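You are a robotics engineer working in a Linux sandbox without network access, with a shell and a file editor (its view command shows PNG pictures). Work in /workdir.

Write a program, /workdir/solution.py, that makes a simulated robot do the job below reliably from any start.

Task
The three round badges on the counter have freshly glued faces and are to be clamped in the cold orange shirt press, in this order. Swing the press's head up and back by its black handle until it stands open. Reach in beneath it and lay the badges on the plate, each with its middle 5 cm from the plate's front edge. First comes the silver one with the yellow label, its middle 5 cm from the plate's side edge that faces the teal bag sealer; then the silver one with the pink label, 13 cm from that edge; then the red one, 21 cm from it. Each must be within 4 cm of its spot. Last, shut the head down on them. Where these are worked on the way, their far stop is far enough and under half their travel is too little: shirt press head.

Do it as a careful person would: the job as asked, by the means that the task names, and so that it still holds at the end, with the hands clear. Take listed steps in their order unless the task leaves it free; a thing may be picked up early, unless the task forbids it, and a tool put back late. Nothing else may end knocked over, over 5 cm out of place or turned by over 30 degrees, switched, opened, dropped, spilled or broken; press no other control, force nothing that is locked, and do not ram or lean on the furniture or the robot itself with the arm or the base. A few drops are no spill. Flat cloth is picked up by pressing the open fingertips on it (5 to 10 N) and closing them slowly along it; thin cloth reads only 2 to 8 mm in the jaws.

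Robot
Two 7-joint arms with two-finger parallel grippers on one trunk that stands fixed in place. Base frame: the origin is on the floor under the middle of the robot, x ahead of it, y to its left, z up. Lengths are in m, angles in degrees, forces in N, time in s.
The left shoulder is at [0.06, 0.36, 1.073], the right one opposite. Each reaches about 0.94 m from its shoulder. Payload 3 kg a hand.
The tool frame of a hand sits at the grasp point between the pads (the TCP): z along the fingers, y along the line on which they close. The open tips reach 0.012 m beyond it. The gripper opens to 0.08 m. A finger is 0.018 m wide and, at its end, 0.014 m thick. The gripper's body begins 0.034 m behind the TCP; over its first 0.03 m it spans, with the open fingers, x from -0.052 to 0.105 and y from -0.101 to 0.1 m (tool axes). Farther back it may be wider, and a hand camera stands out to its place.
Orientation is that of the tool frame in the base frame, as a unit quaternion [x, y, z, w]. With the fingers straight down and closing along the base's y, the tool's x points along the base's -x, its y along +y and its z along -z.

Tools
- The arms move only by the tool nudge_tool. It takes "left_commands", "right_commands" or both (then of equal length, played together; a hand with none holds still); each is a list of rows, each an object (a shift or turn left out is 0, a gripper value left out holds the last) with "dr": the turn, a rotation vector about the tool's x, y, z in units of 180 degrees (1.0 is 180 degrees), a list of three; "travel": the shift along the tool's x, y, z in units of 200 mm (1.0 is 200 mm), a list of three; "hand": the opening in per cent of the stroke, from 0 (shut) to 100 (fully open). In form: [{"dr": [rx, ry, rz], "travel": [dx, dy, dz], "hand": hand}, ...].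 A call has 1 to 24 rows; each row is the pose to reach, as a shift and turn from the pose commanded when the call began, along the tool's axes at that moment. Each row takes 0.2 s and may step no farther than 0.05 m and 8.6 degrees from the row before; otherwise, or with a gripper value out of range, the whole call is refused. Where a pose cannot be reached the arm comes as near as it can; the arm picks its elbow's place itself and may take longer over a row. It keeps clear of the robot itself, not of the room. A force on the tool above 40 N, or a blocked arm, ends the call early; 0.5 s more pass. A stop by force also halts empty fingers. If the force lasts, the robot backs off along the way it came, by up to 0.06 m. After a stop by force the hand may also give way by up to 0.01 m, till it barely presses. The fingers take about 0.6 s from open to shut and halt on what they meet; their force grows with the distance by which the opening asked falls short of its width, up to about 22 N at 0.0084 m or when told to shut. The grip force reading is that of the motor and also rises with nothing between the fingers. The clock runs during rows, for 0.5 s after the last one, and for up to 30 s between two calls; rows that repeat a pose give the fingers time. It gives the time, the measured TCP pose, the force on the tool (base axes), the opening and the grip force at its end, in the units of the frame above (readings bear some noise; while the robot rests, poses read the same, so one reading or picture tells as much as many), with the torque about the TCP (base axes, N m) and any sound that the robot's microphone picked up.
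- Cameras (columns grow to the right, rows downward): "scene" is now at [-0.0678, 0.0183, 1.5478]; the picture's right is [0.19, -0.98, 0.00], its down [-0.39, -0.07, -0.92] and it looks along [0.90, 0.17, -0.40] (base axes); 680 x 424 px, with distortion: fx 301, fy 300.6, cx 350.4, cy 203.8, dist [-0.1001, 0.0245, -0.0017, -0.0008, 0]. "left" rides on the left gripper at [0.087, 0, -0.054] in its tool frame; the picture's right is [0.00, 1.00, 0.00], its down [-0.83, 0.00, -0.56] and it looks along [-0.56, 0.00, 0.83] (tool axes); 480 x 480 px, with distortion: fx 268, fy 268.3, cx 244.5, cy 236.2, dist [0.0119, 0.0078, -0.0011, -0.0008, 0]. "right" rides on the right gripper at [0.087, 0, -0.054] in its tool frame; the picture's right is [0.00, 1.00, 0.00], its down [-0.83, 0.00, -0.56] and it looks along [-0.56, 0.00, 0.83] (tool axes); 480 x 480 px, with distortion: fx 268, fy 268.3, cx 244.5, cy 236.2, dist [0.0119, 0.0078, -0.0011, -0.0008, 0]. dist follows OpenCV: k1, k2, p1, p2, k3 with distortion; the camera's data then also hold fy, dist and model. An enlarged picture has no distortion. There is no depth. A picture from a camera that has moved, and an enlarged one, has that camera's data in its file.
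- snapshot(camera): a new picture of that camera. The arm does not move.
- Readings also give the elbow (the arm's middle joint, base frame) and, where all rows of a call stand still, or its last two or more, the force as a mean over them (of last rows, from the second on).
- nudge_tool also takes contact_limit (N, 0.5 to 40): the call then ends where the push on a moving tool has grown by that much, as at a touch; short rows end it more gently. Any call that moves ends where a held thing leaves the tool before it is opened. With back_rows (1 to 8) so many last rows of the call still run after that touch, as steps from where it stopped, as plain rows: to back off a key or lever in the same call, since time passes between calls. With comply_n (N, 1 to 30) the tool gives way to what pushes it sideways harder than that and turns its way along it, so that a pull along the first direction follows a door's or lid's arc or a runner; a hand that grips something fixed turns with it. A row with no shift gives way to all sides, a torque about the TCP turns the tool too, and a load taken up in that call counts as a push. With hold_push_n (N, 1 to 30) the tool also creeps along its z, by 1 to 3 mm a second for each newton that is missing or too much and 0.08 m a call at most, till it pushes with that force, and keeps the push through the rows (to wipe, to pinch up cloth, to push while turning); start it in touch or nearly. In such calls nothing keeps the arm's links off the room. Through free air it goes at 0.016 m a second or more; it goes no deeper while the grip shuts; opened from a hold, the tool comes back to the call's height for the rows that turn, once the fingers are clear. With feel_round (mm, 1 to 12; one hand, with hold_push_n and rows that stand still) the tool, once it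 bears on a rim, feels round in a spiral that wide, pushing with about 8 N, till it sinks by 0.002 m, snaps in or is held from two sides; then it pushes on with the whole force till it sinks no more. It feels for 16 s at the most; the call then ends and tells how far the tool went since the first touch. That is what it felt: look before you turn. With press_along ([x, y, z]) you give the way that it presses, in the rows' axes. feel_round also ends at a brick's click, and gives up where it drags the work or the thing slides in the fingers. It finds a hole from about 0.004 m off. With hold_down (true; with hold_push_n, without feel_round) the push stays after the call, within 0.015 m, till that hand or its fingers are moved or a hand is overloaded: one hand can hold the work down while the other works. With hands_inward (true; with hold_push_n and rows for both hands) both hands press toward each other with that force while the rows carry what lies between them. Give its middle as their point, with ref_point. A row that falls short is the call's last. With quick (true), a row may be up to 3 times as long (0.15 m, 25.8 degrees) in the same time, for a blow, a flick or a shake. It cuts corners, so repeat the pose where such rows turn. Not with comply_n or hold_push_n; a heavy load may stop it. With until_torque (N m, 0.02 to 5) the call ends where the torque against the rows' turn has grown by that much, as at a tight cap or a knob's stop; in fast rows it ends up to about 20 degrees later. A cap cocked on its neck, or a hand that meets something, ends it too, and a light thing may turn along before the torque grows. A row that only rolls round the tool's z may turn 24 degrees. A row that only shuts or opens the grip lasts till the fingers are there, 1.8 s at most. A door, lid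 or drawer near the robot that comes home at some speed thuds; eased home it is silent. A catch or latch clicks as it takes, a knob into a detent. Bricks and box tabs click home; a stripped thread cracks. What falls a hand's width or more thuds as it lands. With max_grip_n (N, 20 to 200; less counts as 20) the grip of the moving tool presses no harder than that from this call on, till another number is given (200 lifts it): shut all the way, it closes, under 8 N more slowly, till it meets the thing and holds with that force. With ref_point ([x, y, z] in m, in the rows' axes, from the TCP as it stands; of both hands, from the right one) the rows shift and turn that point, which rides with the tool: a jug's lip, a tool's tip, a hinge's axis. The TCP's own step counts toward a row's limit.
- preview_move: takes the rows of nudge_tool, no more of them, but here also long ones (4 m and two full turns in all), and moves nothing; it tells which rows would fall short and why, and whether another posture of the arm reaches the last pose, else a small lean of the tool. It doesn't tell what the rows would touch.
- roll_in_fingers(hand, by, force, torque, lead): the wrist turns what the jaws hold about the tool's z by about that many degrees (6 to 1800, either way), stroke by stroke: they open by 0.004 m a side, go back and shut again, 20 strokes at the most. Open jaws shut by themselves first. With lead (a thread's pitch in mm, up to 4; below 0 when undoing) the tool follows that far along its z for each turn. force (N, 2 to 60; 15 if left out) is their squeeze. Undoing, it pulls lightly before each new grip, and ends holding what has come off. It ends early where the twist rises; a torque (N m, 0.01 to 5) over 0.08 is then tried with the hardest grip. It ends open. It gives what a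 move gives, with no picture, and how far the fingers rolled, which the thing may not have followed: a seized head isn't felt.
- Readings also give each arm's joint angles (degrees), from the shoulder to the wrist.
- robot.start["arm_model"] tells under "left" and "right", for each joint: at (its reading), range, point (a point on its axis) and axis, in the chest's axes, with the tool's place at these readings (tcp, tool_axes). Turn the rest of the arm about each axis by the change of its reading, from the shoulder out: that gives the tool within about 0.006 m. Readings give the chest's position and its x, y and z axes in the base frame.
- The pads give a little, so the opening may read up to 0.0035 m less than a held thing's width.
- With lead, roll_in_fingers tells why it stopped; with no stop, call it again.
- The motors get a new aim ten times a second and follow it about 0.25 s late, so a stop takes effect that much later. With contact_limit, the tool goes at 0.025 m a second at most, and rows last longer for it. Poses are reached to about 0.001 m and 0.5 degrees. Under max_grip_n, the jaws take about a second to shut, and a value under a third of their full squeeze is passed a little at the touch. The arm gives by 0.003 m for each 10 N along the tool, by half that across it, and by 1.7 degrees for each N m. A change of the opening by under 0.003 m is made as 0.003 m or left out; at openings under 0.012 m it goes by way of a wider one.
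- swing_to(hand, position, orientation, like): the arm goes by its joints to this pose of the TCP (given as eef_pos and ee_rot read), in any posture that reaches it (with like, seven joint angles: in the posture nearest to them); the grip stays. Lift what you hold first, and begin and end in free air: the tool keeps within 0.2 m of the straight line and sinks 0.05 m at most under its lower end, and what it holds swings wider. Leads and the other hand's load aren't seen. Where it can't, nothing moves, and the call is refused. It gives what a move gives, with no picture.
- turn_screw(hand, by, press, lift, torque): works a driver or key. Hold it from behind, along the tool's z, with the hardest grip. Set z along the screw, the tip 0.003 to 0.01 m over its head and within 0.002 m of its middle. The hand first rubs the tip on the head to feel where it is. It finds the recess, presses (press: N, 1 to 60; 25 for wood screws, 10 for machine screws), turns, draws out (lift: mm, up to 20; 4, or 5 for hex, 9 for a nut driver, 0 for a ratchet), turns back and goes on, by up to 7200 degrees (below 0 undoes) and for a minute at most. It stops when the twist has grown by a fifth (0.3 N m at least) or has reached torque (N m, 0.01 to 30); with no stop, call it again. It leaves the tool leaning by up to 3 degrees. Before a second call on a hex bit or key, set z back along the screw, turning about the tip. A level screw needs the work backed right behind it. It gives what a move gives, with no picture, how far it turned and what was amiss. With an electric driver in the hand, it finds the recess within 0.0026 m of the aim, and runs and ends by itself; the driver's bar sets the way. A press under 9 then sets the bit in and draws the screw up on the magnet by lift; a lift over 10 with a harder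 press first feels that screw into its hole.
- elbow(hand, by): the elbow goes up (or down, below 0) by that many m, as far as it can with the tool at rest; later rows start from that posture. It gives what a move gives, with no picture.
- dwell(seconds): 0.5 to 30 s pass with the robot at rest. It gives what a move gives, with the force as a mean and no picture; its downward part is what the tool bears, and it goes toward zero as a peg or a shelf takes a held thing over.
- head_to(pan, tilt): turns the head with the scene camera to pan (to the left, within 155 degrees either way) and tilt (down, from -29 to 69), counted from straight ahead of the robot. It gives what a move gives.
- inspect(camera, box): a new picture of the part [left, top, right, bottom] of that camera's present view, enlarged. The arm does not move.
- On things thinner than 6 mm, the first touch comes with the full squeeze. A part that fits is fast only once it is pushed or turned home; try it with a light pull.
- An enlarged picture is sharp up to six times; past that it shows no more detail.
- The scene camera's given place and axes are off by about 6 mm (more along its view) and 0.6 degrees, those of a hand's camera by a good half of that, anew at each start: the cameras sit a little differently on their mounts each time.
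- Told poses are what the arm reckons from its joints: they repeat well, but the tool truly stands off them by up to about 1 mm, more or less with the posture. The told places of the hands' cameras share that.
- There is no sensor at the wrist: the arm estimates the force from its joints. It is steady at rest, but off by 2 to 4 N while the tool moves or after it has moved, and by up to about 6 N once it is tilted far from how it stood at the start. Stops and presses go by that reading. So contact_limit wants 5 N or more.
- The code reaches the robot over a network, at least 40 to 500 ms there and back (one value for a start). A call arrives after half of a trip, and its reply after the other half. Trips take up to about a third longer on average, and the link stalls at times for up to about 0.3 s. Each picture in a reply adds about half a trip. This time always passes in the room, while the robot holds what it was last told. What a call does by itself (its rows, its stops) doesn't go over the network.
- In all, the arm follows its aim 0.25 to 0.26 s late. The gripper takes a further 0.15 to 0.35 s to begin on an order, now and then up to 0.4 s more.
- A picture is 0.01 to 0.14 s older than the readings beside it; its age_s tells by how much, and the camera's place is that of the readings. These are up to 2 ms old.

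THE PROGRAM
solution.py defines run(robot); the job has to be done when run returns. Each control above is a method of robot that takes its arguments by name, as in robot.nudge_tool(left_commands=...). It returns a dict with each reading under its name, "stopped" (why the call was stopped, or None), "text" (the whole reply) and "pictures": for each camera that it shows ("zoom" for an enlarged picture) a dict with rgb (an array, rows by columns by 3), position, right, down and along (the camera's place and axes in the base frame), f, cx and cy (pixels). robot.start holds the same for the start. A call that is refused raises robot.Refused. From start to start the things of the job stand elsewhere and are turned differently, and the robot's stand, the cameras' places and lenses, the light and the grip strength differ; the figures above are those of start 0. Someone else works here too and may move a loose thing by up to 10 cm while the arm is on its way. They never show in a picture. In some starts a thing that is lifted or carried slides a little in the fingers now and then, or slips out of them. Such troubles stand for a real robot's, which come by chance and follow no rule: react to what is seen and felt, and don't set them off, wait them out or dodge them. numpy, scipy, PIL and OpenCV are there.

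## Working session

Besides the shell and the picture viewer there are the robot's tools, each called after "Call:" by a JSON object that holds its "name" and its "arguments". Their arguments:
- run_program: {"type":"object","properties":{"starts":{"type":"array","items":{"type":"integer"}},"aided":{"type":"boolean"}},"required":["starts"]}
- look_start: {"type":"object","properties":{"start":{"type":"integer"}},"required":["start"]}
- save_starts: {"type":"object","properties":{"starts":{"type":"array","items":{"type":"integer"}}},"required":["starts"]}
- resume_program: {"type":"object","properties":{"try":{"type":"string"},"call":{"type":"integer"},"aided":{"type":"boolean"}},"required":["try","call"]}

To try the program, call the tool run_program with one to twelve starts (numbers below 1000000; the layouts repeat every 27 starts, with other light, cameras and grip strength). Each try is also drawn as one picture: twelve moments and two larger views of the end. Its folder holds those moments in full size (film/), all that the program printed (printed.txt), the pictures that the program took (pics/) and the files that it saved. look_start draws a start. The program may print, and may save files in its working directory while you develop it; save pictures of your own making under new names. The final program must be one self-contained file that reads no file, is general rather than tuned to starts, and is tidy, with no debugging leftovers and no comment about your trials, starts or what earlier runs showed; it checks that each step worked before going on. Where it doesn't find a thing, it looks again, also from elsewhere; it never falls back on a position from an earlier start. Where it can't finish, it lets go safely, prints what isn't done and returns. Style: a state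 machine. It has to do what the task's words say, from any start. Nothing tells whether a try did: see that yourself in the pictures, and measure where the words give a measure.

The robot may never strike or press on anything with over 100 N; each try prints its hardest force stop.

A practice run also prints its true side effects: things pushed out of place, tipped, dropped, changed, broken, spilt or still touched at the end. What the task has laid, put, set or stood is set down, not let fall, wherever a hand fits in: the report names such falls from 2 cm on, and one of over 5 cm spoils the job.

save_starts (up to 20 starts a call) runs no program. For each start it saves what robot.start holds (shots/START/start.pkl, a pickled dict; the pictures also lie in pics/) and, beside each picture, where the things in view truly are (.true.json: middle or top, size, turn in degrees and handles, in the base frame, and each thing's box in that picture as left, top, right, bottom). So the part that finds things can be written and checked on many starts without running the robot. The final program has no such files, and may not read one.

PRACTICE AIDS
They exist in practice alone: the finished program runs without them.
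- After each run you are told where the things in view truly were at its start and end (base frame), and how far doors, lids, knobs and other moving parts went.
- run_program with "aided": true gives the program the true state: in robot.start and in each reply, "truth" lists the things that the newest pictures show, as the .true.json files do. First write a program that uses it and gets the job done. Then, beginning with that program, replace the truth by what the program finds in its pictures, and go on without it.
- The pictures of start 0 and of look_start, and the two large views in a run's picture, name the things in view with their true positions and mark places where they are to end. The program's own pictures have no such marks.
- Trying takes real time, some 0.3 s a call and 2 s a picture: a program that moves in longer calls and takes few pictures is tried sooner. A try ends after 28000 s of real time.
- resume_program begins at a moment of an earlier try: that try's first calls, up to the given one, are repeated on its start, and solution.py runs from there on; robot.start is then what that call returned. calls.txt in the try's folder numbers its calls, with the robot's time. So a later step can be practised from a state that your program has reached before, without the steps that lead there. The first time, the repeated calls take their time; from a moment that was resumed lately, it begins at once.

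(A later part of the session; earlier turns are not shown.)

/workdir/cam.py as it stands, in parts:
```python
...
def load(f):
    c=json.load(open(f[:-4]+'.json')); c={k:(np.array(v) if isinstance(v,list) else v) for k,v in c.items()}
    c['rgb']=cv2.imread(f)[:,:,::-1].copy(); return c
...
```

```bash
cd /workdir && ls && wc -l src/* && cat src/a_motion.py src/b_press.py src/c_view.py
```

```text
base.py
cam.py
dev.py
evalb.py
kin.py
mont.py
ov.py
pics
probe_open.py
runs
shots
showlog.py
solution.py
src
start0
summ.py
t1.py
v
  181 src/a_motion.py
   46 src/b_press.py
   72 src/c_view.py
  116 src/d_findpress.py
   38 src/e_findbadge.py
  120 src/proto.py
  573 total
"""Clamp three badges in the shirt press: open it, lay the badges on the plate, shut it."""
from functools import cached_property

import cv2
import numpy as np
from scipy.optimize import least_squares
from scipy.spatial.transform import Rotation

UP = np.array([0.0, 0.0, 1.0])

# The robot (metres, degrees).
SHOULDERS = {"left": np.array([0.06, 0.36, 1.073]), "right": np.array([0.06, -0.36, 1.073])}
MIRROR = {"left": -1.0, "right": 1.0}
FINGERS_DOWN = np.diag([-1.0, 1.0, -1.0])
TIP = 0.012                 # fingertips beyond the TCP
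WRIST = (0.207, 0.088)      # wrist centre behind the TCP, and beside the tool's axis
ARM_SPAN = 0.705            # shoulder to wrist centre, a little short of stretched
WRIST_TURN = 100.0          # turn of a hanging hand either way from the arm's direction
OPEN, SHUT = 100, 0

# The press, in its own axes: from the hinge backwards, to the left, and up.
BAR = np.array([-0.375, 0.0, 0.053])
BAR_RADIUS, POST = 0.010, 0.080
FRONT, REAR, HALF_WIDTH = -0.434, -0.056, 0.197
HEAD_TOP, HEAD_UNDER, PLATE_TOP, COUNTER = -0.010, -0.045, -0.045, -0.120
LABEL = (-0.314, -0.273, 0.061)     # front, rear and half width of the warning label
HINGE_ARM = (-0.221, 0.086)         # front and half width of the black arm that carries the head
FAR_STOP = 55.0

# The badges, in their order, with the distance of each from the plate's side edge.
BADGES = {"yellow": 0.05, "pink": 0.13, "red": 0.21}
FROM_FRONT = 0.05
BADGE_RADIUS, RIM_HEIGHT, FACE_HEIGHT = 0.029, 0.002, 0.008


class GiveUp(Exception):
    """The job cannot be finished."""


def sin(degrees):
    return np.sin(np.radians(degrees))


def cos(degrees):
    return np.cos(np.radians(degrees))


def turn(axis, degrees):
    return Rotation.from_euler(axis, degrees, degrees=True).as_matrix()


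def wrap(degrees):
    return (degrees + 180.0) % 360.0 - 180.0


def bearing(vector):
    return float(np.degrees(np.arctan2(vector[1], vector[0])))


def apart(a, b):
    """Distance over the ground."""
    return float(np.hypot(*(np.asarray(a)[:2] - np.asarray(b)[:2])))


def hanging(yaw, lean=0.0):
    """Fingers down, leaning towards the direction yaw, the camera on the other side."""
    return turn("z", yaw) @ turn("y", -lean) @ FINGERS_DOWN


def between(start, end, step, angle):
    """Poses from start (left out) to end, at most step and angle apart."""
    (p0, r0), (p1, r1) = start, end
    twist = Rotation.from_matrix(r0.T @ r1).as_rotvec()
    count = int(np.ceil(max(np.linalg.norm(p1 - p0) / step,
                            np.degrees(np.linalg.norm(twist)) / angle, 1.0)))
    return [(p0 + (p1 - p0) * k / count, r0 @ Rotation.from_rotvec(twist * k / count).as_matrix())
            for k in range(1, count + 1)]


class Link:
    """The robot's controls and its newest readings."""

    def __init__(self, robot):
        self.robot = robot
        self.readings = robot.start

    def call(self, control, **arguments):
        self.readings = getattr(self.robot, control)(**arguments)
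        return self.readings

    def snapshot(self, camera):
        return View(self.robot.snapshot(camera=camera)["pictures"][camera])

    def enlarge(self, camera, box):
        return View(self.robot.inspect(camera=camera, box=box)["pictures"]["zoom"])


class Arm:
    """One arm, moved by poses in the base frame."""

    def __init__(self, link, side):
        self.link, self.side = link, side
        self.shoulder, self.mirror = SHOULDERS[side], MIRROR[side]
        self.aim = self.pose

    def reading(self, name):
        return self.link.readings[f"{self.side}_{name}"]

    @property
    def pose(self):
        return np.array(self.reading("eef_pos")), Rotation.from_quat(self.reading("ee_rot")).as_matrix()

    @property
    def position(self):
        return np.array(self.reading("eef_pos"))

    @property
    def force(self):
        return np.array(self.reading("wrist_force"))

    @property
    def width(self):
        return self.reading("grip_width")

    def heading(self, point):
        return bearing(point - self.shoulder)

    def lean_needed(self, point):
        """The least outward lean of a hanging hand that brings the point into reach."""
        for lean in range(0, 46):
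            rise = point[2] + WRIST[0] * cos(lean) - WRIST[1] * sin(lean) - self.shoulder[2]
            out = apart(point, self.shoulder) - WRIST[0] * sin(lean) - WRIST[1] * cos(lean)
            if np.hypot(out, rise) <= ARM_SPAN:
                return float(lean)
        return np.inf

    def rows(self, poses, grip=None):
        p0, r0 = self.aim
        rows = [{"travel": (r0.T @ (p - p0) / 0.2).tolist(),
                 "dr": (Rotation.from_matrix(r0.T @ r).as_rotvec() / np.pi).tolist()} for p, r in poses]
        return rows if grip is None else [dict(row, hand=grip) for row in rows]

    def move(self, poses, step=0.04, angle=7.5, grip=None, **options):
        """Go through the poses. Returns why the arm was stopped, or None."""
        path = [self.aim]
        for pose in poses:
            path += between(path[-1], pose, step, angle)
        del path[0]
        while path:
            part, path = path[:24], path[24:]
            reply = self.link.call("nudge_tool", **{f"{self.side}_commands": self.rows(part, grip)}, **options)
            if reply["stopped"]:
                self.aim = self.pose
                return reply["stopped"]
            self.aim = part[-1]
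        return None

    def shift(self, offset, **options):
        return self.move([(self.aim[0] + offset, self.aim[1])], **options)

        return self.move([self.aim] * 4, grip=opening)

    def hang(self, point, yaw, lean=0.0, step=0.04, **options):
        """Go straight to a hanging pose, turning the way that the wrist allows."""
        p0, r0 = self.aim
        yaw0 = bearing(r0[:, 1]) - 90.0
        lean0 = float(np.degrees(np.arcsin(-r0[2, 0])))
        twist0, twist1 = self.twist(p0, yaw0), self.twist(point, yaw)
        count = int(np.ceil(max(np.linalg.norm(point - p0) / step, abs(twist1 - twist0) / 6.0, 1.0)))
        poses = []
        for share in np.arange(1, count + 1) / count:
            p = p0 + (point - p0) * share
            poses.append((p, hanging(self.heading(p) + twist0 + (twist1 - twist0) * share,
                                     lean0 + (lean - lean0) * share)))
        return self.move(poses, step=step * 1.01, **options)

    def twist(self, point, yaw):
        """The hand's turn from the arm's direction, counted within the wrist's range."""
        middle = 45.0 * self.mirror
        return wrap(yaw - self.heading(point) - middle) + middle


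class Press:
    """Where the press stands: the middle of its hinge, and the direction from its front to its back."""

    def __init__(self, hinge, yaw):
        self.hinge, self.yaw = np.array(hinge, float), float(yaw)
        self.axes = turn("z", self.yaw)
        self.back, self.left = self.axes[:, 0], self.axes[:, 1]
        self.counter, self.plate = self.hinge[2] + COUNTER, self.hinge[2] + PLATE_TOP

    def place(self, local, angle=0.0):
        """Base-frame place of points of the press, or of its head when that is open by angle."""
        return self.hinge + np.asarray(local, float) @ (self.axes @ turn("y", angle)).T

    def local(self, points):
        return (points - self.hinge) @ self.axes

    def angle_at(self, bar):
        """How far the head is open when its handle's bar is at this place."""
        along, _, rise = self.local(bar)
        return float(np.degrees(np.arctan2(rise, -along) - np.arctan2(BAR[2], -BAR[0])))


class Hook:
    """One way for a hand to bear on the handle's bar while the head swings.

    pitch is a table of the head's angles and the fingers' angles to the head's normal, roll turns the
    jaws from along the bar, along is the TCP's place along the bar, and bar is the bar's place above
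    the TCP and beyond it.
    """

    def __init__(self, press, pitch, roll, along, bar):
        self.press, self.pitch, self.roll, self.along, self.bar = press, pitch, turn("z", -roll), along, bar

    def pose(self, angle, below=0.0, out=0.0):
        frame = hanging(self.press.yaw + 180.0, angle - np.interp(angle, *self.pitch))
        bar = self.press.place(BAR + [0.0, self.along, 0.0], angle)
        return bar - frame @ [self.bar[0] + below, 0.0, self.bar[1] + out], frame @ self.roll

    def angle(self, pose):
        return self.press.angle_at(pose[0] + pose[1] @ self.roll.T @ [self.bar[0], 0.0, self.bar[1]])

    def arc(self, start, end, step):
        count = int(max(1, np.ceil(abs(end - start) / step)))
        return [self.pose(angle) for angle in np.linspace(start, end, count + 1)[1:]]


class View:
    """A picture and its camera."""

    def __init__(self, picture):
        self.rgb = np.ascontiguousarray(picture["rgb"])
        self.position = np.array(picture["position"], float)
        self.axes = np.array([picture["right"], picture["down"], picture["along"]], float)
        self.focal = np.array([picture["f"], picture.get("fy", picture["f"])], float)
        self.centre = np.array([picture["cx"], picture["cy"]], float)
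        self.lens = np.array(picture.get("dist", np.zeros(5)), float)
        self.size = np.array(self.rgb.shape[1::-1], float)

    def project(self, points):
        """Pixels of the points; far outside the picture for those that the lens does not take in."""
        seen = (np.asarray(points, float) - self.position) @ self.axes.T
        depth = np.maximum(seen[..., 2], 1e-6)
        x, y = seen[..., 0] / depth, seen[..., 1] / depth
        outside = x * x + y * y > 3.5
        x, y = np.where(outside, 0.0, x), np.where(outside, 0.0, y)
        k1, k2, p1, p2, k3 = self.lens
        r2 = x * x + y * y
        gain = 1.0 + r2 * (k1 + r2 * (k2 + r2 * k3))
        bent = np.stack([x * gain + 2 * p1 * x * y + p2 * (r2 + 2 * x * x),
                         y * gain + 2 * p2 * x * y + p1 * (r2 + 2 * y * y)], -1)
        return np.where(outside[..., None], -1e4, bent * self.focal + self.centre)

    def holds(self, pixels, margin=1.0):
        return np.all((pixels >= margin) & (pixels <= self.size - 1.0 - margin), axis=-1)

    def sample(self, image, points):
        """The image's values where the points show, and whether each is in the picture."""
        pixels = self.project(points)
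        return pick(image, pixels), self.holds(pixels)

    @cached_property
    def colours(self):
        return cv2.GaussianBlur(self.rgb.astype(np.float32), (0, 0), 0.8)

    @cached_property
    def orange(self):
        """High on the press's paint, low on black, grey and yellow."""
        colours = self.colours
        return colours[..., 0] - colours[..., 1]

    @cached_property
    def tones(self):
        """Log brightness, log red to green and log blue to green: shade changes little but the first."""
        red, green, blue = np.moveaxis(np.log(self.colours + 6.0), -1, 0)
        return np.dstack([(red + green) / 2.0, red - green, blue - green])

    @cached_property
    def robot(self):
        """Where the robot's white shell hides the room."""
        colours = self.colours
        white = (colours.min(-1) > 0.6 * colours.max(-1)) & (colours.min(-1) > 85.0)
        white = cv2.morphologyEx(white.astype(np.uint8), cv2.MORPH_OPEN, np.ones((5, 5), np.uint8))
        return cv2.dilate(white, np.ones((5, 5), np.uint8)).astype(np.float32)


def pick(image, pixels):
    """The image's values at a table of pixels."""
    pixels = pixels.astype(np.float32)
    return cv2.remap(image, pixels[..., 0], pixels[..., 1], cv2.INTER_LINEAR, borderMode=cv2.BORDER_REPLICATE)


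def grid(centre, reach, cell):
    """A level square of points round the centre; rows run along x, columns along y."""
    steps = np.arange(-round(reach / cell), round(reach / cell) + 1) * cell
    x, y = np.meshgrid(steps, steps, indexing="ij")
    return np.stack([x, y, np.zeros_like(x)], -1) + centre
```

```bash
cd /workdir && cat src/d_findpress.py src/e_findbadge.py src/proto.py dev.py showlog.py evalb.py
```

```text
HEAD_MIDDLE = np.array([(FRONT + REAR) / 2, 0.0, HEAD_TOP])


def head_pattern(yaw, cell):
    """The shut head from above (1 where it is orange), and the part of that pattern that counts."""
    points = grid(np.zeros(3), 0.35, cell) @ turn("z", yaw) + HEAD_MIDDLE
    u, v = points[..., 0], np.abs(points[..., 1])
    paint = (u > FRONT) & (u < REAR) & (v < HALF_WIDTH)
    paint &= ~((u > HINGE_ARM[0]) & (v < HINGE_ARM[1]))
    paint &= ~((u > LABEL[0]) & (u < LABEL[1]) & (v < LABEL[2]))
    counts = (u > FRONT - 0.04) & (u < REAR + 0.05) & (v < HALF_WIDTH + 0.05)
    return paint.astype(np.float32), counts.astype(np.float32)


def match_head(view, centre, reach, cell, yaws, heights):
    """The best match of the shut head's pattern to the picture: its score and the press."""
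    layers = np.dstack([view.orange / 100.0, view.robot])
    patterns = [head_pattern(yaw, cell) for yaw in yaws]
    half = patterns[0][0].shape[0] // 2
    best = (-1.0, None)
    for height in heights:
        points = grid([centre[0], centre[1], height], reach + 0.35, cell)
        values, inside = view.sample(layers, points)
        seen = (inside & (values[..., 1] < 0.5)).astype(np.float32)
        orange = values[..., 0] * seen
        for yaw, (paint, counts) in zip(yaws, patterns):
            area, painted, total, squares, agreed = (
                cv2.matchTemplate(a, b, cv2.TM_CCORR) for a, b in
                ((seen, counts), (seen, paint), (orange, counts), (orange * orange, counts), (orange, paint)))
            area = np.maximum(area, 1.0)
            spread = np.maximum(squares - total ** 2 / area, 0.02 * area)
            spread *= np.maximum(painted - painted ** 2 / area, 0.1 * area)
            score = (agreed - total * painted / area) / np.sqrt(spread) * (area / counts.sum()) ** 0.3
            row, column = np.unravel_index(np.argmax(score), score.shape)
            if score[row, column] > best[0]:
                middle = points[row + half, column + half]
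                best = (float(score[row, column]), Press(middle - turn("z", yaw) @ HEAD_MIDDLE, yaw))
    return best


def find_press(view, near=None):
    """The shut press as roughly as its pattern tells, anywhere in reach or near a guess, or None."""
    if near is None:
        score, press = match_head(view, [0.3, 0.0], 1.0, 0.02, np.arange(-120, 121, 10), np.arange(0.84, 1.15, 0.05))
    else:
        middle = near.place(HEAD_MIDDLE)
        score, press = match_head(view, middle, 0.2, 0.01, near.yaw + np.arange(-30, 31, 6),
                                  middle[2] + np.arange(-0.09, 0.1, 0.03))
    middle = press.place(HEAD_MIDDLE)
    score, press = match_head(view, middle, 0.05, 0.005, press.yaw + np.arange(-6, 7, 2),
                              middle[2] + np.arange(-0.03, 0.035, 0.01))
    find_press.score = score
    return press if score > 0.5 else None


def press_outlines(eye):
    """Points on the outlines of the shut head, as seen from the eye, and the way to the paint at each."""
    points, ways = [], []

    def edge(start, end, way, count):
        points.extend(np.linspace(start, end, count))
        ways.extend([way] * count)

    def tube(start, end, count):
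        for point in np.linspace(start, end, count):
            across = np.cross(np.subtract(end, start), point - eye)
            for way in np.outer([1.0, -1.0], across / np.linalg.norm(across)):
                points.append(point + BAR_RADIUS * way)
                ways.append(way)

    tube(BAR + [0.0, -0.05, 0.0], BAR + [0.0, 0.05, 0.0], 12)
    edge([LABEL[0], -0.05, HEAD_TOP], [LABEL[0], 0.05, HEAD_TOP], [-1, 0, 0], 10)
    edge([LABEL[1], -0.05, HEAD_TOP], [LABEL[1], 0.05, HEAD_TOP], [1, 0, 0], 10)
    edge([HINGE_ARM[0], -0.07, HEAD_TOP], [HINGE_ARM[0], 0.07, HEAD_TOP], [-1, 0, 0], 8)
    edge([FRONT - 0.003, -0.16, HEAD_TOP], [FRONT - 0.003, 0.16, HEAD_TOP], [1, 0, 0], 16)
    for side in (-1.0, 1.0):
        tube([BAR[0], side * POST, 0.0], [BAR[0], side * POST, 0.015], 3)
        edge([LABEL[0] + 0.006, side * LABEL[2], HEAD_TOP], [LABEL[1] - 0.006, side * LABEL[2], HEAD_TOP],
             [0, side, 0], 6)
        edge([-0.41, side * HALF_WIDTH, HEAD_TOP], [-0.2, side * HALF_WIDTH, HEAD_TOP], [0, -side, 0], 12)
    return np.array(points), np.array(ways, float)


def fit_press(view, press):
    """Fit the head's outlines to a near picture. Returns the press, or None if they do not fit."""
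    orange = view.orange
    points, ways = press_outlines(press.local(view.position))
    values = np.r_[press.hinge, press.yaw]
    for span in (14, 8, 4, 3):
        press = Press(values[:3], values[3])
        pixels = view.project(press.place(points))
        lengthwise = np.cross(ways, points - press.local(view.position))
        lengthwise = np.where(np.abs(ways[:, 2:]) < 1e-9, np.cross(ways, UP), lengthwise)
        tangents = view.project(press.place(points + 1e-3 * lengthwise)) - pixels
        normals = tangents[:, ::-1] * [1.0, -1.0]
        normals *= np.sign(np.sum(normals * (view.project(press.place(points + 1e-3 * ways)) - pixels), 1))[:, None]
        normals /= np.maximum(np.linalg.norm(normals, axis=1, keepdims=True), 1e-9)
        offsets = np.arange(-span, span + 0.1, 0.25)
        line = pixels[:, None] + offsets[:, None] * normals[:, None]
        rise = pick(orange, line + normals[:, None]) - pick(orange, line - normals[:, None])
        found = line[np.arange(len(line)), rise.argmax(1)]
        good = (rise.max(1) > 8.0) & view.holds(pixels, span)
        if good.sum() < len(points) / 2:
            return None

        def misses(trial):
            shown = view.project(Press(trial[:3], trial[3]).place(points[good]))
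            return np.sum((shown - found[good]) * normals[good], 1)

        values = least_squares(misses, values, loss="cauchy", f_scale=span / 4.0,
                               x_scale=[0.001, 0.001, 0.001, 0.2]).x
    fitting = np.sum(np.abs(misses(values)) < 1.5) / len(points)
    fit_press.info = (fitting, misses(values), good)
    return Press(values[:3], values[3]) if fitting > 0.6 else None


def rings(centre, radii, count=36):
    """Level circles of points round the centre, one row for each radius."""
    angles = np.arange(count) * 360.0 / count
    return centre + np.multiply.outer(radii, np.stack([cos(angles), sin(angles), 0.0 * angles], -1))


def is_teal(tones):
    return (tones[..., 1] < -0.35) & (tones[..., 2] > -0.3)


def find_discs(view, centre, reach):
    """Round outlines of a badge's size on the level surface round the centre, the clearest first."""
    points = grid(centre + RIM_HEIGHT * UP, reach + 0.04, 0.001)
    tones, inside = view.sample(view.tones, points)
    tones = cv2.GaussianBlur(tones * np.float32([0.6, 1.0, 1.0]), (0, 0), 1.0)
    along_x, along_y = np.gradient(tones, axis=(0, 1))
    xx, yy, xy = (np.sum(a * b, -1) for a, b in ((along_x, along_x), (along_y, along_y), (along_x, along_y)))
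    weight = (inside / (xx + yy + 0.03 ** 2)).astype(np.float32)
    offsets = grid(np.zeros(3), BADGE_RADIUS + 0.005, 0.001)
    ring = np.exp(-0.5 * ((np.hypot(offsets[..., 0], offsets[..., 1]) - BADGE_RADIUS) / 0.001) ** 2)
    ring /= ring.sum()
    double = 2.0 * np.arctan2(offsets[..., 1], offsets[..., 0])
    score = cv2.filter2D((xx - yy) * weight, -1, ring * np.cos(double))
    score += cv2.filter2D(2.0 * xy * weight, -1, ring * np.sin(double))
    score[:35], score[-35:], score[:, :35], score[:, -35:] = 0.0, 0.0, 0.0, 0.0
    peaks = np.argwhere((score > 0.2) & (score == cv2.dilate(score, np.ones((41, 41), np.uint8))))
    discs = [(float(score[row, column]), points[row, column] - RIM_HEIGHT * UP) for row, column in peaks]
    return sorted(discs, key=lambda disc: -disc[0])


def disc_features(view, place):
    rim = view.sample(view.tones, rings(place + 0.004 * UP, [0.021, 0.023, 0.025]))[0].reshape(-1, 3)
    face = view.sample(view.tones, rings(place + FACE_HEIGHT * UP, [0.003, 0.006, 0.009, 0.011]))[0].reshape(-1, 3)
    around = view.sample(view.tones, rings(place, [0.052, 0.058]))[0]
    face = np.median(face[face[:, 0] >= np.median(face[:, 0])], 0)
    return np.median(rim, 0), face, is_teal(around).mean()

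import pickle
LOG=[]
def shot(link,cam,tag,box=None):
    r=link.robot.snapshot(camera=cam) if box is None else link.robot.inspect(camera=cam,box=box)
    p=list(r['pictures'].values())[0]
    LOG.append(dict(tag=tag,cam=cam,pic=p,truth=r.get('truth'),readings={k:v for k,v in link.readings.items() if k not in('pictures','arm_model','truth')}))
    return r.get('truth')
def ang(t): return ([x['now'] for x in t if x['name']=='shirt press head']+[None])[0]
def info(a,tag):
    r=a.link.readings
    print(tag,'t',r['time'],a.position,'F',a.force,'w',a.width,'gf',a.reading('finger_force'),'q',np.round(a.reading('joint angles')).astype(int).tolist(),'elb',a.reading('elbow')[2],(r.get('stopped') or '')[:70],*[l for l in r['text'].split('\n') if 'hear' in l or 'short' in l])
def park(a):
    p=a.shoulder+[0.32,-0.04*a.mirror,0.35]
    a.hang(p,0.0)
    a.link.call('swing_to',hand=a.side,position=p.tolist(),orientation=Rotation.from_matrix(hanging(0)).as_quat().tolist(),like=[0,-20,0,80,0,115,0]); a.aim=a.pose
    info(a,'parked')
def run(robot):
    try: main(robot)
    finally: pickle.dump(LOG,open('log.pkl','wb'))
def main(robot):
    np.set_printoptions(precision=4,suppress=True)
    link=Link(robot); arms={s:Arm(link,s) for s in SHOULDERS}
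    T=robot.start['truth']
    hd=[t for t in T if t['name']=='shirt press head'][0]
    press=Press(hd['pivot'],bearing(hd['axis'])-90)
    bs=[]
    for t in T:
        if 'badge' in t['name'] and not any(np.allclose(t['centre'],b) for b in bs): bs.append(np.array(t['centre']))
    park(arms['left'])
    a=arms['right']; m=a.mirror
    near=apart(press.place(BAR),a.shoulder)<0.5
    a.hang(press.place(BAR+[-0.01,0,0.16]),press.yaw); info(a,'view'); shot(link,'right','press')
    if near:
        hook=Hook(press,([0,20,55],[22,50,67]),-90*m,0,(-0.041,-0.0165))
        a.hang(press.place(BAR+[0,0,0.16]),press.yaw+90*m)
        a.move([hook.pose(0,0.021,0.07),hook.pose(0,0.021,0.01)])
        a.move([hook.pose(0,0.021,-0.016)],step=0.002,contact_limit=7); info(a,'palm'); print(hook.pose(0,0.021,0)[1].T@(a.position-hook.pose(0,0.021,0)[0]))
        a.move([hook.pose(0,0.021,-0.004)])
        a.move([hook.pose(0,-0.001,-0.004)],step=0.005)
        pace=lambda x: np.interp(x,[0,30],[1.5,2.5])
    else:
        hook=Hook(press,([0,42,55],[66,68,87]),19*m,-0.078*m,(0.006,0.0))
        a.hang(press.place(BAR+[-0.1,0,0.14]),press.yaw+179*m,-20)
        a.move([hook.pose(0,0.011,0.07)]); a.move([hook.pose(0,0.011,-0.003)],step=0.015)
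        pace=lambda x: 3
    n=0
    for i in range(70):
        x=hook.angle(a.pose)
        if x<44: arc=hook.arc(x,50,pace(x))
        elif x<51: arc=hook.arc(x,54.5,1)
        else: arc=hook.arc(x,min(x+4.5,58.5),0.2)
        st=a.move(arc[:24],step=0.049); y=hook.angle(a.pose); n+=1
        if y>44: info(a,f'{x:.1f}>{y:.1f}')
        if st and (y>54.3 or (x>50 and y<x+0.1)): break
    print('strokes',n)
    x=hook.angle(a.pose)
    slack=0.021 if near else 0.003
    a.move([hook.pose(x,slack,-0.003 if near else 0)],step=0.01); a.move([hook.pose(x,slack,0.08)])
    a.shift(UP*0.02-press.back*0.15)
    if not near: a.move([(a.aim[0],hanging(press.yaw+170*m,-10))])
    else: a.move([(a.aim[0],hanging(press.yaw+90*m,0))])
    park(a)
    print('head',ang(shot(link,'scene','open')))
    counter=press.counter
    for i,(name,d) in enumerate(BADGES.items()):
        b=bs[i]; spot=press.place([FRONT+FROM_FRONT,HALF_WIDTH-d,PLATE_TOP])
        a=min(arms.values(),key=lambda a:(max(a.lean_needed(b+UP*TIP),a.lean_needed(spot+UP*TIP)),apart(b,a.shoulder)+apart(spot,a.shoulder)*.5))
        for o in arms.values():
            if o is not a and o.position[2]<1.3: o.shift(UP*0.1-press.back*0.1); park(o)
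        lean=min(12,max(a.lean_needed(b+UP*TIP),a.lean_needed(spot+UP*TIP)))
        px=View(LOG[-1]['pic'] if LOG[-1]['cam']=='scene' and LOG[-1]['tag']=='open' else [l for l in LOG if l['tag']=='open'][0]['pic']).project(b)
        shot(link,'scene','zoom',box=[int(max(0,px[0]-100)),int(max(0,px[1]-62)),int(px[0]+100),int(min(424,px[1]+62))])
        yaw=a.heading(b)
        if a.position[2]<1.3 : a.hang(press.place([-0.43,0.3,0.06]),yaw)
        else: a.hang(np.r_[b[:2]-press.back[:2]*0.1,1.2],yaw)
        a.hang(np.r_[b[:2],counter+0.17]-0.02*np.array([cos(yaw),sin(yaw),0]),yaw,lean,grip=OPEN)
        def upd(tag,b):
            t=shot(link,a.side,tag); c=[np.array(x['centre']) for x in t if 'badge' in x['name']]
            n=min(c,key=lambda c:apart(c,b)); 
            if apart(n,b)>0.002: print('MOVED',tag,b,n)
            return n
        b=upd('hover',b)
        if press.local(b)[1]<0.19+0.13: yaw=press.yaw-80*(1 if a.side=='left' else -1)*1.0 if False else yaw
        sink=TIP*cos(lean)+0.009*sin(lean); ahead=np.array([cos(yaw),sin(yaw),0])*TIP*sin(lean)*0.7
        def at(b,h): return np.r_[b[:2],counter+sink+h]-ahead
        if press.local(b)[1]<0.19+0.13: yaw=press.yaw+90*(1 if a.side=='right' else -1)*1.0
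        a.hang(at(b,0.03),yaw,lean); b=upd('low',b)
        a.hang(at(b,0.008),yaw,lean); a.move([(at(b,-0.008),a.aim[1])],step=0.0015,contact_limit=6); info(a,name+' touch'); print('  tip height',a.position[2]-sink-counter)
        a.shift(UP*0.001); info(a,'  backed'); b=upd('down',b)
        a.set_grip(SHUT); info(a,'  shut')
        a.shift(UP*0.03,step=0.015); info(a,'  lifted'); t=shot(link,a.side,'held'); print([ (x['centre'],x['tilt']) for x in t if 'badge' in x['name'] and apart(x['centre'],a.position)<0.05])
        lean2=max(lean,a.lean_needed(spot+UP*TIP))
        if lean2>0 and a.lean_needed(spot+UP*TIP)>0: yaw2=a.heading(spot)
        else: yaw2=min((press.yaw+s*k for s in(1,-1) for k in (50,70,90)),key=lambda y:abs(wrap(y-a.heading(spot))))
        stage=press.place([FRONT+FROM_FRONT,min(0.32,press.local(b)[1]),0]); stage[2]=a.aim[0][2]
        if press.local(b)[1]>0.32: a.hang(stage,yaw,lean,step=0.03); info(a,'  stage')
        else: stage[:2]=a.aim[0][:2]
        stage[2]=press.plate+TIP+0.03; a.hang(stage,yaw,lean,step=0.03)
        a.hang(spot+UP*(TIP+0.03),yaw2,lean2,step=0.03); info(a,'  over'); t=shot(link,a.side,'over');print([ (x['centre'],x['tilt']) for x in t if 'badge' in x['name'] and apart(x['centre'],a.position)<0.05])
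        a.move([(spot+UP*(TIP+0.010),a.aim[1])]); a.move([(spot+UP*(TIP-0.008),a.aim[1])],step=0.0015,contact_limit=6); info(a,'  set')
        a.set_grip(OPEN); a.shift(UP*0.09-press.back*0.0,step=0.02); info(a,'  up'); t=shot(link,a.side,'laid');print([ (x['centre'],x['tilt']) for x in t if 'badge' in x['name']])
    a.shift(UP*0.08-press.back*0.1); park(a)
    shot(link,'scene','all')
    px=View(LOG[-1]['pic']).project(press.place([-0.35,0.06,PLATE_TOP]))
    shot(link,'scene','allzoom',box=[int(px[0]-90),int(max(0,px[1]-56)),int(min(680,px[0]+90)),int(min(424,px[1]+56))])
    a=arms['right']
    if near:
        hook=Hook(press,([0,55],[5,60]),-90*m,0,(0,0)); below=0
        a.hang(a.aim[0],press.yaw+90*m)
    else:
        hook=Hook(press,([0,40,55],[62,80,100]),0,-0.04*m,(-0.0195,0.0)); below=-0.011
        a.hang(hook.pose(55,below,0.08)[0]-press.back*0.15+UP*0.02,press.yaw+179*m,-20,grip=SHUT)
    a.move([hook.pose(55,below,0.08)]); a.move([hook.pose(55,below,0)],step=0.015); info(a,'hooked')
    if near: a.set_grip(SHUT)
    a.move(hook.arc(55,4,1.7)); info(a,'down')
    a.move(hook.arc(4,-2.5,0.3),contact_limit=12); info(a,f'home {hook.angle(a.pose):.2f}')
    if near: a.set_grip(OPEN)
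    a.shift(UP*0.1,step=0.025); a.move([(a.aim[0]+UP*0.1,hanging(press.yaw+(90 if near else 170)*m,0))]); park(a)
    print('head',ang(shot(link,'scene','shut')))
import pickle,glob,json,sys,time
from mont import mont
for f in sorted(glob.glob('src/[a-y]_*.py')): exec(open(f).read())
np.set_printoptions(precision=4,suppress=True,linewidth=160)
def log(run): return pickle.load(open(run+'/log.pkl','rb'))
def truepress(T):
    hd=[t for t in T if t['name']=='shirt press head'][0]; return Press(hd['pivot'],bearing(hd['axis'])-90)
def shots(n):
    st=pickle.load(open(f'shots/{n}/start.pkl','rb'))
    T=sum([json.load(open(f'shots/{n}/pics/000_{c}.true.json'))['things'] for c in ('scene','left','right')],[])
    return st,T
def rect(view,press,n,u0,u1,v0,v1,res,step=0.02):
    U,V=np.meshgrid(np.arange(u1,u0,-res),np.arange(v1,v0,-res),indexing='ij')
    uv=view.project(press.place(np.stack([U,V,U*0+n],-1))).astype(np.float32)
    im=cv2.remap(view.rgb,uv[...,0],uv[...,1],cv2.INTER_CUBIC); im=(255*(im/255.)**0.75).astype(np.uint8)
    for k in np.arange(np.ceil(u0/step),u1/step):
        y=int(round((u1-k*step)/res)); cv2.line(im,(0,y),(im.shape[1],y),(0,160,0),1); cv2.putText(im,str(int(round(k*step*1000))),(2,y-2),0,0.4,(255,255,255))
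    for k in np.arange(np.ceil(v0/step),v1/step):
        x=int(round((v1-k*step)/res)); cv2.line(im,(x,0),(x,im.shape[0]),(0,160,0),1); cv2.putText(im,str(int(round(k*step*1000))),(x+2,12),0,0.4,(255,255,255))
    return im
import pickle,sys,cv2,numpy as np
from mont import mont
L=pickle.load(open(sys.argv[1]+'/log.pkl','rb'))
tags=sys.argv[2].split(',') if len(sys.argv)>2 else None
ims=[]
for i,l in enumerate(L):
    if tags and l['tag'] not in tags: continue
    im=l['pic']['rgb'].copy(); cv2.putText(im,f"{i} {l['tag']}",(5,20),0,0.7,(0,255,0),2); ims.append(im)
mont(ims,int(sys.argv[3]) if len(sys.argv)>3 else 6,'v/a.png',float(sys.argv[4]) if len(sys.argv)>4 else 0.7)
from dev import *
def badges(T):
    out=[]
    for t in T or []:
        if t['name'] in('badge blank','pin badge') and not any(np.allclose(t['centre'],o['centre']) for o in out): out.append(t)
    return out
if __name__=='__main__':
  for r in sys.argv[1:]:
    L=log(r); P=truepress(L[0]['truth'])
    for i,l in enumerate(L):
        if l['tag'] not in ('hover','low','down','laid','zoom','allzoom'): continue
        v=View(l['pic']); bs=badges(l['truth'])
        z=P.plate if l['tag'] in('laid','allzoom') else P.counter
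        c=v.position+v.axes[2]*(z-v.position[2])/v.axes[2][2]
        t=time.time(); ds=find_discs(v,c,0.25); t=time.time()-t
        for sc,p in ds[:5]:
            rim,face,teal=disc_features(v,p)
            b=min(bs,key=lambda b:np.linalg.norm(b['centre']-p)) if bs else None
            e=1000*(p-b['centre'])[:2] if bs else np.array([999,999])
            ok=np.hypot(*e)<20 and abs(b['centre'][2]-z)<0.01
            print(r[-7:],i,l['tag'],f'{sc:.2f}',np.round(rim,2),np.round(face-rim,2),f'{teal:.2f}',(b['name'],e.round()) if ok else '-----')
```

View /workdir/start0/pics/000_scene.png

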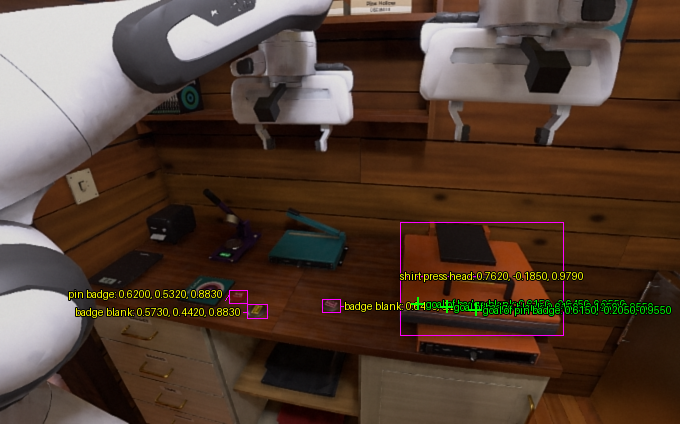

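```bash
cd /workdir && ls runs shots v | head -120; cat mont.py; python -c "
import json
for t in json.load(open('shots/0/pics/000_scene.true.json'))['things']: print(t)
"; cat runs/014_start0/printed.txt | cut -c1-220
```

```text
runs:
003_start0
004_start0
005_start0
005_start1
005_start2
006_start0
006_start1
007_start0
007_start1
008_start12
008_start15
008_start2
009_start1
009_start15
009_start2
010_start12
010_start15
011_start15
012_start15
013_start15
013_start2
014_start0
014_start12
014_start2

shots:
0
1
10
11
12
13
14
15
16
17
18
19
2
20
21
22
23
24
25
26
27
28
29
3
30
31
32
33
34
35
36
37
38
39
4
5
6
7
8
9

v:
a.png
b.png
sc0.png
sc1.png
sc2.png
import pickle,sys,cv2,numpy as np
def mont(ims,cols,out,scale=1.0):
    h=max(i.shape[0] for i in ims);w=max(i.shape[1] for i in ims)
    rows=(len(ims)+cols-1)//cols
    M=np.zeros((rows*h,cols*w,3),np.uint8)
    for k,i in enumerate(ims):
        M[k//cols*h:k//cols*h+i.shape[0],k%cols*w:k%cols*w+i.shape[1]]=i
    if scale!=1: M=cv2.resize(M,None,fx=scale,fy=scale,interpolation=cv2.INTER_AREA if scale<1 else cv2.INTER_CUBIC)
    cv2.imwrite(out,M[:,:,::-1])
if __name__=='__main__':
  for n,rg in enumerate([range(0,9),range(9,18),range(18,27)]):
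    ims=[]
    for s in rg:
        d=pickle.load(open(f'shots/{s}/start.pkl','rb'))
        i=d['pictures']['scene']['rgb'].copy()
        cv2.putText(i,str(s),(5,25),0,0.9,(0,255,0),2)
        ims.append(i)
    mont(ims,3,f'v/sc{n}.png')
{'name': 'shirt press head', 'centre': [0.762, -0.185, 0.979], 'handles': [[0.618, -0.185, 1.053]], 'moves': 'turns', 'axis': [0.0, 1.0, 0.0], 'pivot': [0.993, -0.185, 1.0], 'now': -0.0, 'shut_open': [0.0, 55.0], 'box': [400, 222, 563, 335]}
{'name': 'badge blank', 'centre': [0.573, 0.442, 0.883], 'size': [0.058, 0.055, 0.006], 'yaw': -178.0, 'tilt': 0, 'foot_top_z': [0.88, 0.886], 'box': [247, 304, 267, 318]}
{'name': 'shirt press platen', 'top': [0.748, -0.185, 0.955], 'size': [0.38, 0.36], 'yaw': -90.0}
{'name': 'badge blank', 'centre': [0.641, 0.226, 0.883], 'size': [0.058, 0.055, 0.006], 'yaw': -105.0, 'tilt': 0, 'foot_top_z': [0.88, 0.886], 'box': [322, 299, 340, 312]}
{'name': 'pin badge', 'centre': [0.62, 0.532, 0.883], 'size': [0.058, 0.055, 0.006], 'yaw': -84.0, 'tilt': 0, 'foot_top_z': [0.88, 0.886], 'box': [229, 290, 247, 303]}
parked t 2.5 [0.3798 0.4001 1.423 ] F [ 1.7 -0.3  0.4] w 0.08 gf 0.0 q [-3, -28, -2, 93, -1, 116, -6] elb 1.39 
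view t 5.1 [ 0.6074 -0.1851  1.2136] F [0.6 1.7 1.4] w 0.08 gf 0.0 q [30, 2, -13, 95, 1, 83, 17] elb 1.3851 
34.1>48.5 t 32.5 [ 0.7783 -0.2628  1.3142] F [-32.    1.8 -12. ] w 0.08 gf 0.0 q [26, 18, -23, 70, 5, 65, -196] elb 1.3503 
48.5>53.2 t 34.2 [ 0.8048 -0.2628  1.3311] F [-31.2   0.4  -9.7] w 0.08 gf 0.5 q [23, 24, -22, 59, 8, 67, -197] elb 1.329 
53.2>55.2 t 38.4 [ 0.8169 -0.2624  1.3366] F [-6.3  1.8 -0.8] w 0.08 gf 0.0 q [19, 31, -21, 46, 10, 74, -199] elb 1.303 stopped in row 18 (right hand): the force on the tool passed its limit
strokes 16
parked t 52.6 [ 0.38   -0.3996  1.4226] F [-0.1 -0.3  2.3] w 0.08 gf 0.0 q [-4, -28, -2, 93, -1, 115, -6] elb 1.3899 
head 55.0
yellow touch t 60.8 [0.5727 0.4421 0.8925] F [ 1.3 -1.7  2.8] w 0.08 gf 0.0 q [-5, 11, -4, 134, 1, 35, -1] elb 1.366 stopped in row 8 (left hand): the force on the tool changed by as much
  tip height 0.0004999999999999449
  backed t 61.6 [0.5729 0.442  0.8933] F [ 2.  -1.3  1.7] w 0.08 gf 0.0 q [-5, 11, -4, 134, 1, 35, -1] elb 1.3669 
  shut t 63.6 [0.5729 0.442  0.8934] F [ 2.  -1.2  1.7] w 0.0555 gf 21.1 q [-5, 11, -4, 134, 1, 35, -1] elb 1.3669 
  lifted t 64.8 [0.5725 0.442  0.9233] F [ 1.  -0.3 -0.8] w 0.0555 gf 21.6 q [-5, 8, -4, 133, 1, 39, 0] elb 1.375 
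[([0.573, 0.442, 0.913], 0)]
  stage t 67.6 [0.616  0.1354 0.9234] F [1.7 0.4 1.2] w 0.0555 gf 21.3 q [15, 19, 7, 116, -3, 45, 33] elb 1.344 
  over t 71.3 [ 0.6164 -0.0442  0.9972] F [0.9 0.7 0.1] w 0.0555 gf 22.3 q [21, 29, 18, 90, -10, 62, -8] elb 1.31 
[([0.617, -0.044, 0.987], 0)]
  set t 74.6 [ 0.6163 -0.0445  0.9683] F [ 2.  -0.5  3.1] w 0.0555 gf 22.0 q [21, 31, 18, 92, -10, 59, -8] elb 1.3031 stopped in row 10 (left hand): the force on the tool changed by as muc
  up t 77.9 [ 0.6167 -0.0448  1.0582] F [2.1 0.1 0.9] w 0.08 gf 0.0 q [21, 27, 19, 85, -9, 70, -9] elb 1.32 
[([0.617, -0.045, 0.958], 0), ([0.641, 0.226, 0.883], 0), ([0.62, 0.532, 0.883], 0)]
pink touch t 85.9 [0.6412 0.2258 0.8923] F [ 1.8 -0.9  2.6] w 0.08 gf 0.0 q [7, 22, 6, 117, -3, 41, 2] elb 1.335 stopped in row 10 (left hand): the force on the tool changed by as muc
  tip height 0.00029999999999996696
  backed t 86.7 [0.6411 0.2256 0.8933] F [ 0.9 -2.   1. ] w 0.08 gf 0.1 q [7, 22, 6, 117, -3, 41, 2] elb 1.335 
  shut t 88.5 [0.6411 0.2256 0.8933] F [ 0.8 -2.   1. ] w 0.0566 gf 22.0 q [7, 22, 6, 117, -3, 41, 2] elb 1.335 
  lifted t 89.7 [0.6412 0.2259 0.9233] F [ 2.1 -0.1 -0.5] w 0.0566 gf 22.1 q [7, 19, 6, 117, -3, 45, 2] elb 1.3459 
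[([0.641, 0.226, 0.913], 0)]
  stage t 91.1 [0.6149 0.1351 0.9231] F [2.  0.2 1. ] w 0.0566 gf 22.0 q [14, 19, 9, 116, -4, 45, 12] elb 1.344 
  over t 94.8 [ 0.6159 -0.1243  0.996 ] F [ 0.8 -0.3  1.6] w 0.0566 gf 23.0 q [29, 40, 18, 72, -12, 69, -3] elb 1.2639 
[([0.616, -0.124, 0.986], 0)]
  set t 97.7 [ 0.6159 -0.1247  0.9686] F [ 1.2 -0.8  2.2] w 0.0566 gf 22.2 q [29, 41, 17, 74, -12, 66, -3] elb 1.2581 stopped in row 8 (left hand): the force on the tool changed by as much
  up t 101.0 [ 0.6158 -0.1254  1.058 ] F [ 1.  -1.   0.2] w 0.0796 gf 0.0 q [30, 39, 18, 66, -11, 77, -4] elb 1.2708 
[([0.617, -0.045, 0.958], 0), ([0.616, -0.124, 0.958], 0), ([0.62, 0.532, 0.883], 0)]
red touch t 111.1 [0.6218 0.5315 0.9033] F [ 1.5 -0.9  2.7] w 0.0796 gf 0.3 q [-4, 19, -12, 121, 6, 38, -4] elb 1.345 stopped in row 4 (left hand): the force on the tool changed by as much
  tip height 0.010993214605448332
  backed t 111.8 [0.6217 0.5315 0.9036] F [ 1.6 -0.9  2.2] w 0.0796 gf 0.1 q [-5, 19, -12, 121, 6, 38, -4] elb 1.345 
  shut t 114.3 [0.6216 0.5313 0.9037] F [1.5 0.  1.7] w 0.0 gf 17.7 q [-5, 19, -12, 121, 6, 39, -4] elb 1.345 
  lifted t 115.4 [0.6214 0.5312 0.9337] F [ 0.6 -1.4  0.6] w 0.0 gf 16.7 q [-4, 16, -13, 120, 5, 42, -4] elb 1.354 
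[([0.62, 0.532, 0.883], 0)]
  stage t 118.9 [0.615  0.1355 0.9361] F [ 0.9 -0.1  0. ] w 0.0 gf 16.9 q [22, 17, 1, 117, -2, 44, 40] elb 1.3498 
  over t 123.0 [ 0.6155 -0.2047  1.0017] F [ 0.5 -1.   0.7] w 0.0 gf 16.7 q [39, 55, 14, 46, -11, 78, 4] elb 1.1899 
[]
  set t 127.0 [ 0.6144 -0.2052  0.9677] F [ 1.5 -1.9  3.2] w 0.0 gf 17.5 q [38, 55, 14, 51, -12, 73, 4] elb 1.191 stopped in row 13 (left hand): the force on the tool changed by as muc
  up t 130.7 [ 0.6141 -0.2033  1.0568] F [ 1.3 -1.4  0.9] w 0.08 gf 0.0 q [42, 62, 13, 25, -11, 92, 2] elb 1.153 
[([0.687, -0.059, 0.958], 0), ([0.616, -0.124, 0.958], 0), ([0.62, 0.532, 0.883], 0)]
parked t 139.4 [0.3803 0.3998 1.4228] F [ 2.2 -1.4  1.1] w 0.08 gf 0.0 q [-4, -28, -2, 93, -1, 115, -6] elb 1.3898 
hooked t 149.3 [ 0.8424 -0.2252  1.3595] F [-1.2  2.3  0.4] w 0.0 gf 17.2 q [10, 27, 1, 56, -10, 53, -166] elb 1.318 
down t 156.4 [ 0.6325 -0.225   1.0961] F [0.8 1.4 1.9] w 0.0 gf 17.3 q [-3, -4, 11, 128, -120, 8, -55] elb 1.394 
home 0.47 t 160.3 [ 0.6278 -0.2256  1.0734] F [0.6 2.1 0.6] w 0.0 gf 17.8 q [0, -3, 11, 130, -135, 13, -39] elb 1.393 stopped in row 17 (right hand): the force on the tool changed by as mu
parked t 171.4 [ 0.38   -0.3995  1.4232] F [0.  1.2 0.2] w 0.0 gf 17.3 q [-4, -28, -2, 92, -1, 116, -6] elb 1.3912 
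head 0.8
```

```bash
cd /workdir && python showlog.py runs/014_start0 hover,low,down,held,over,laid 6 0.62 && cp v/a.png v/b.png && python showlog.py runs/014_start12 hover,low,down,held,over,laid 6 0.62
```

```text
(no output)
```

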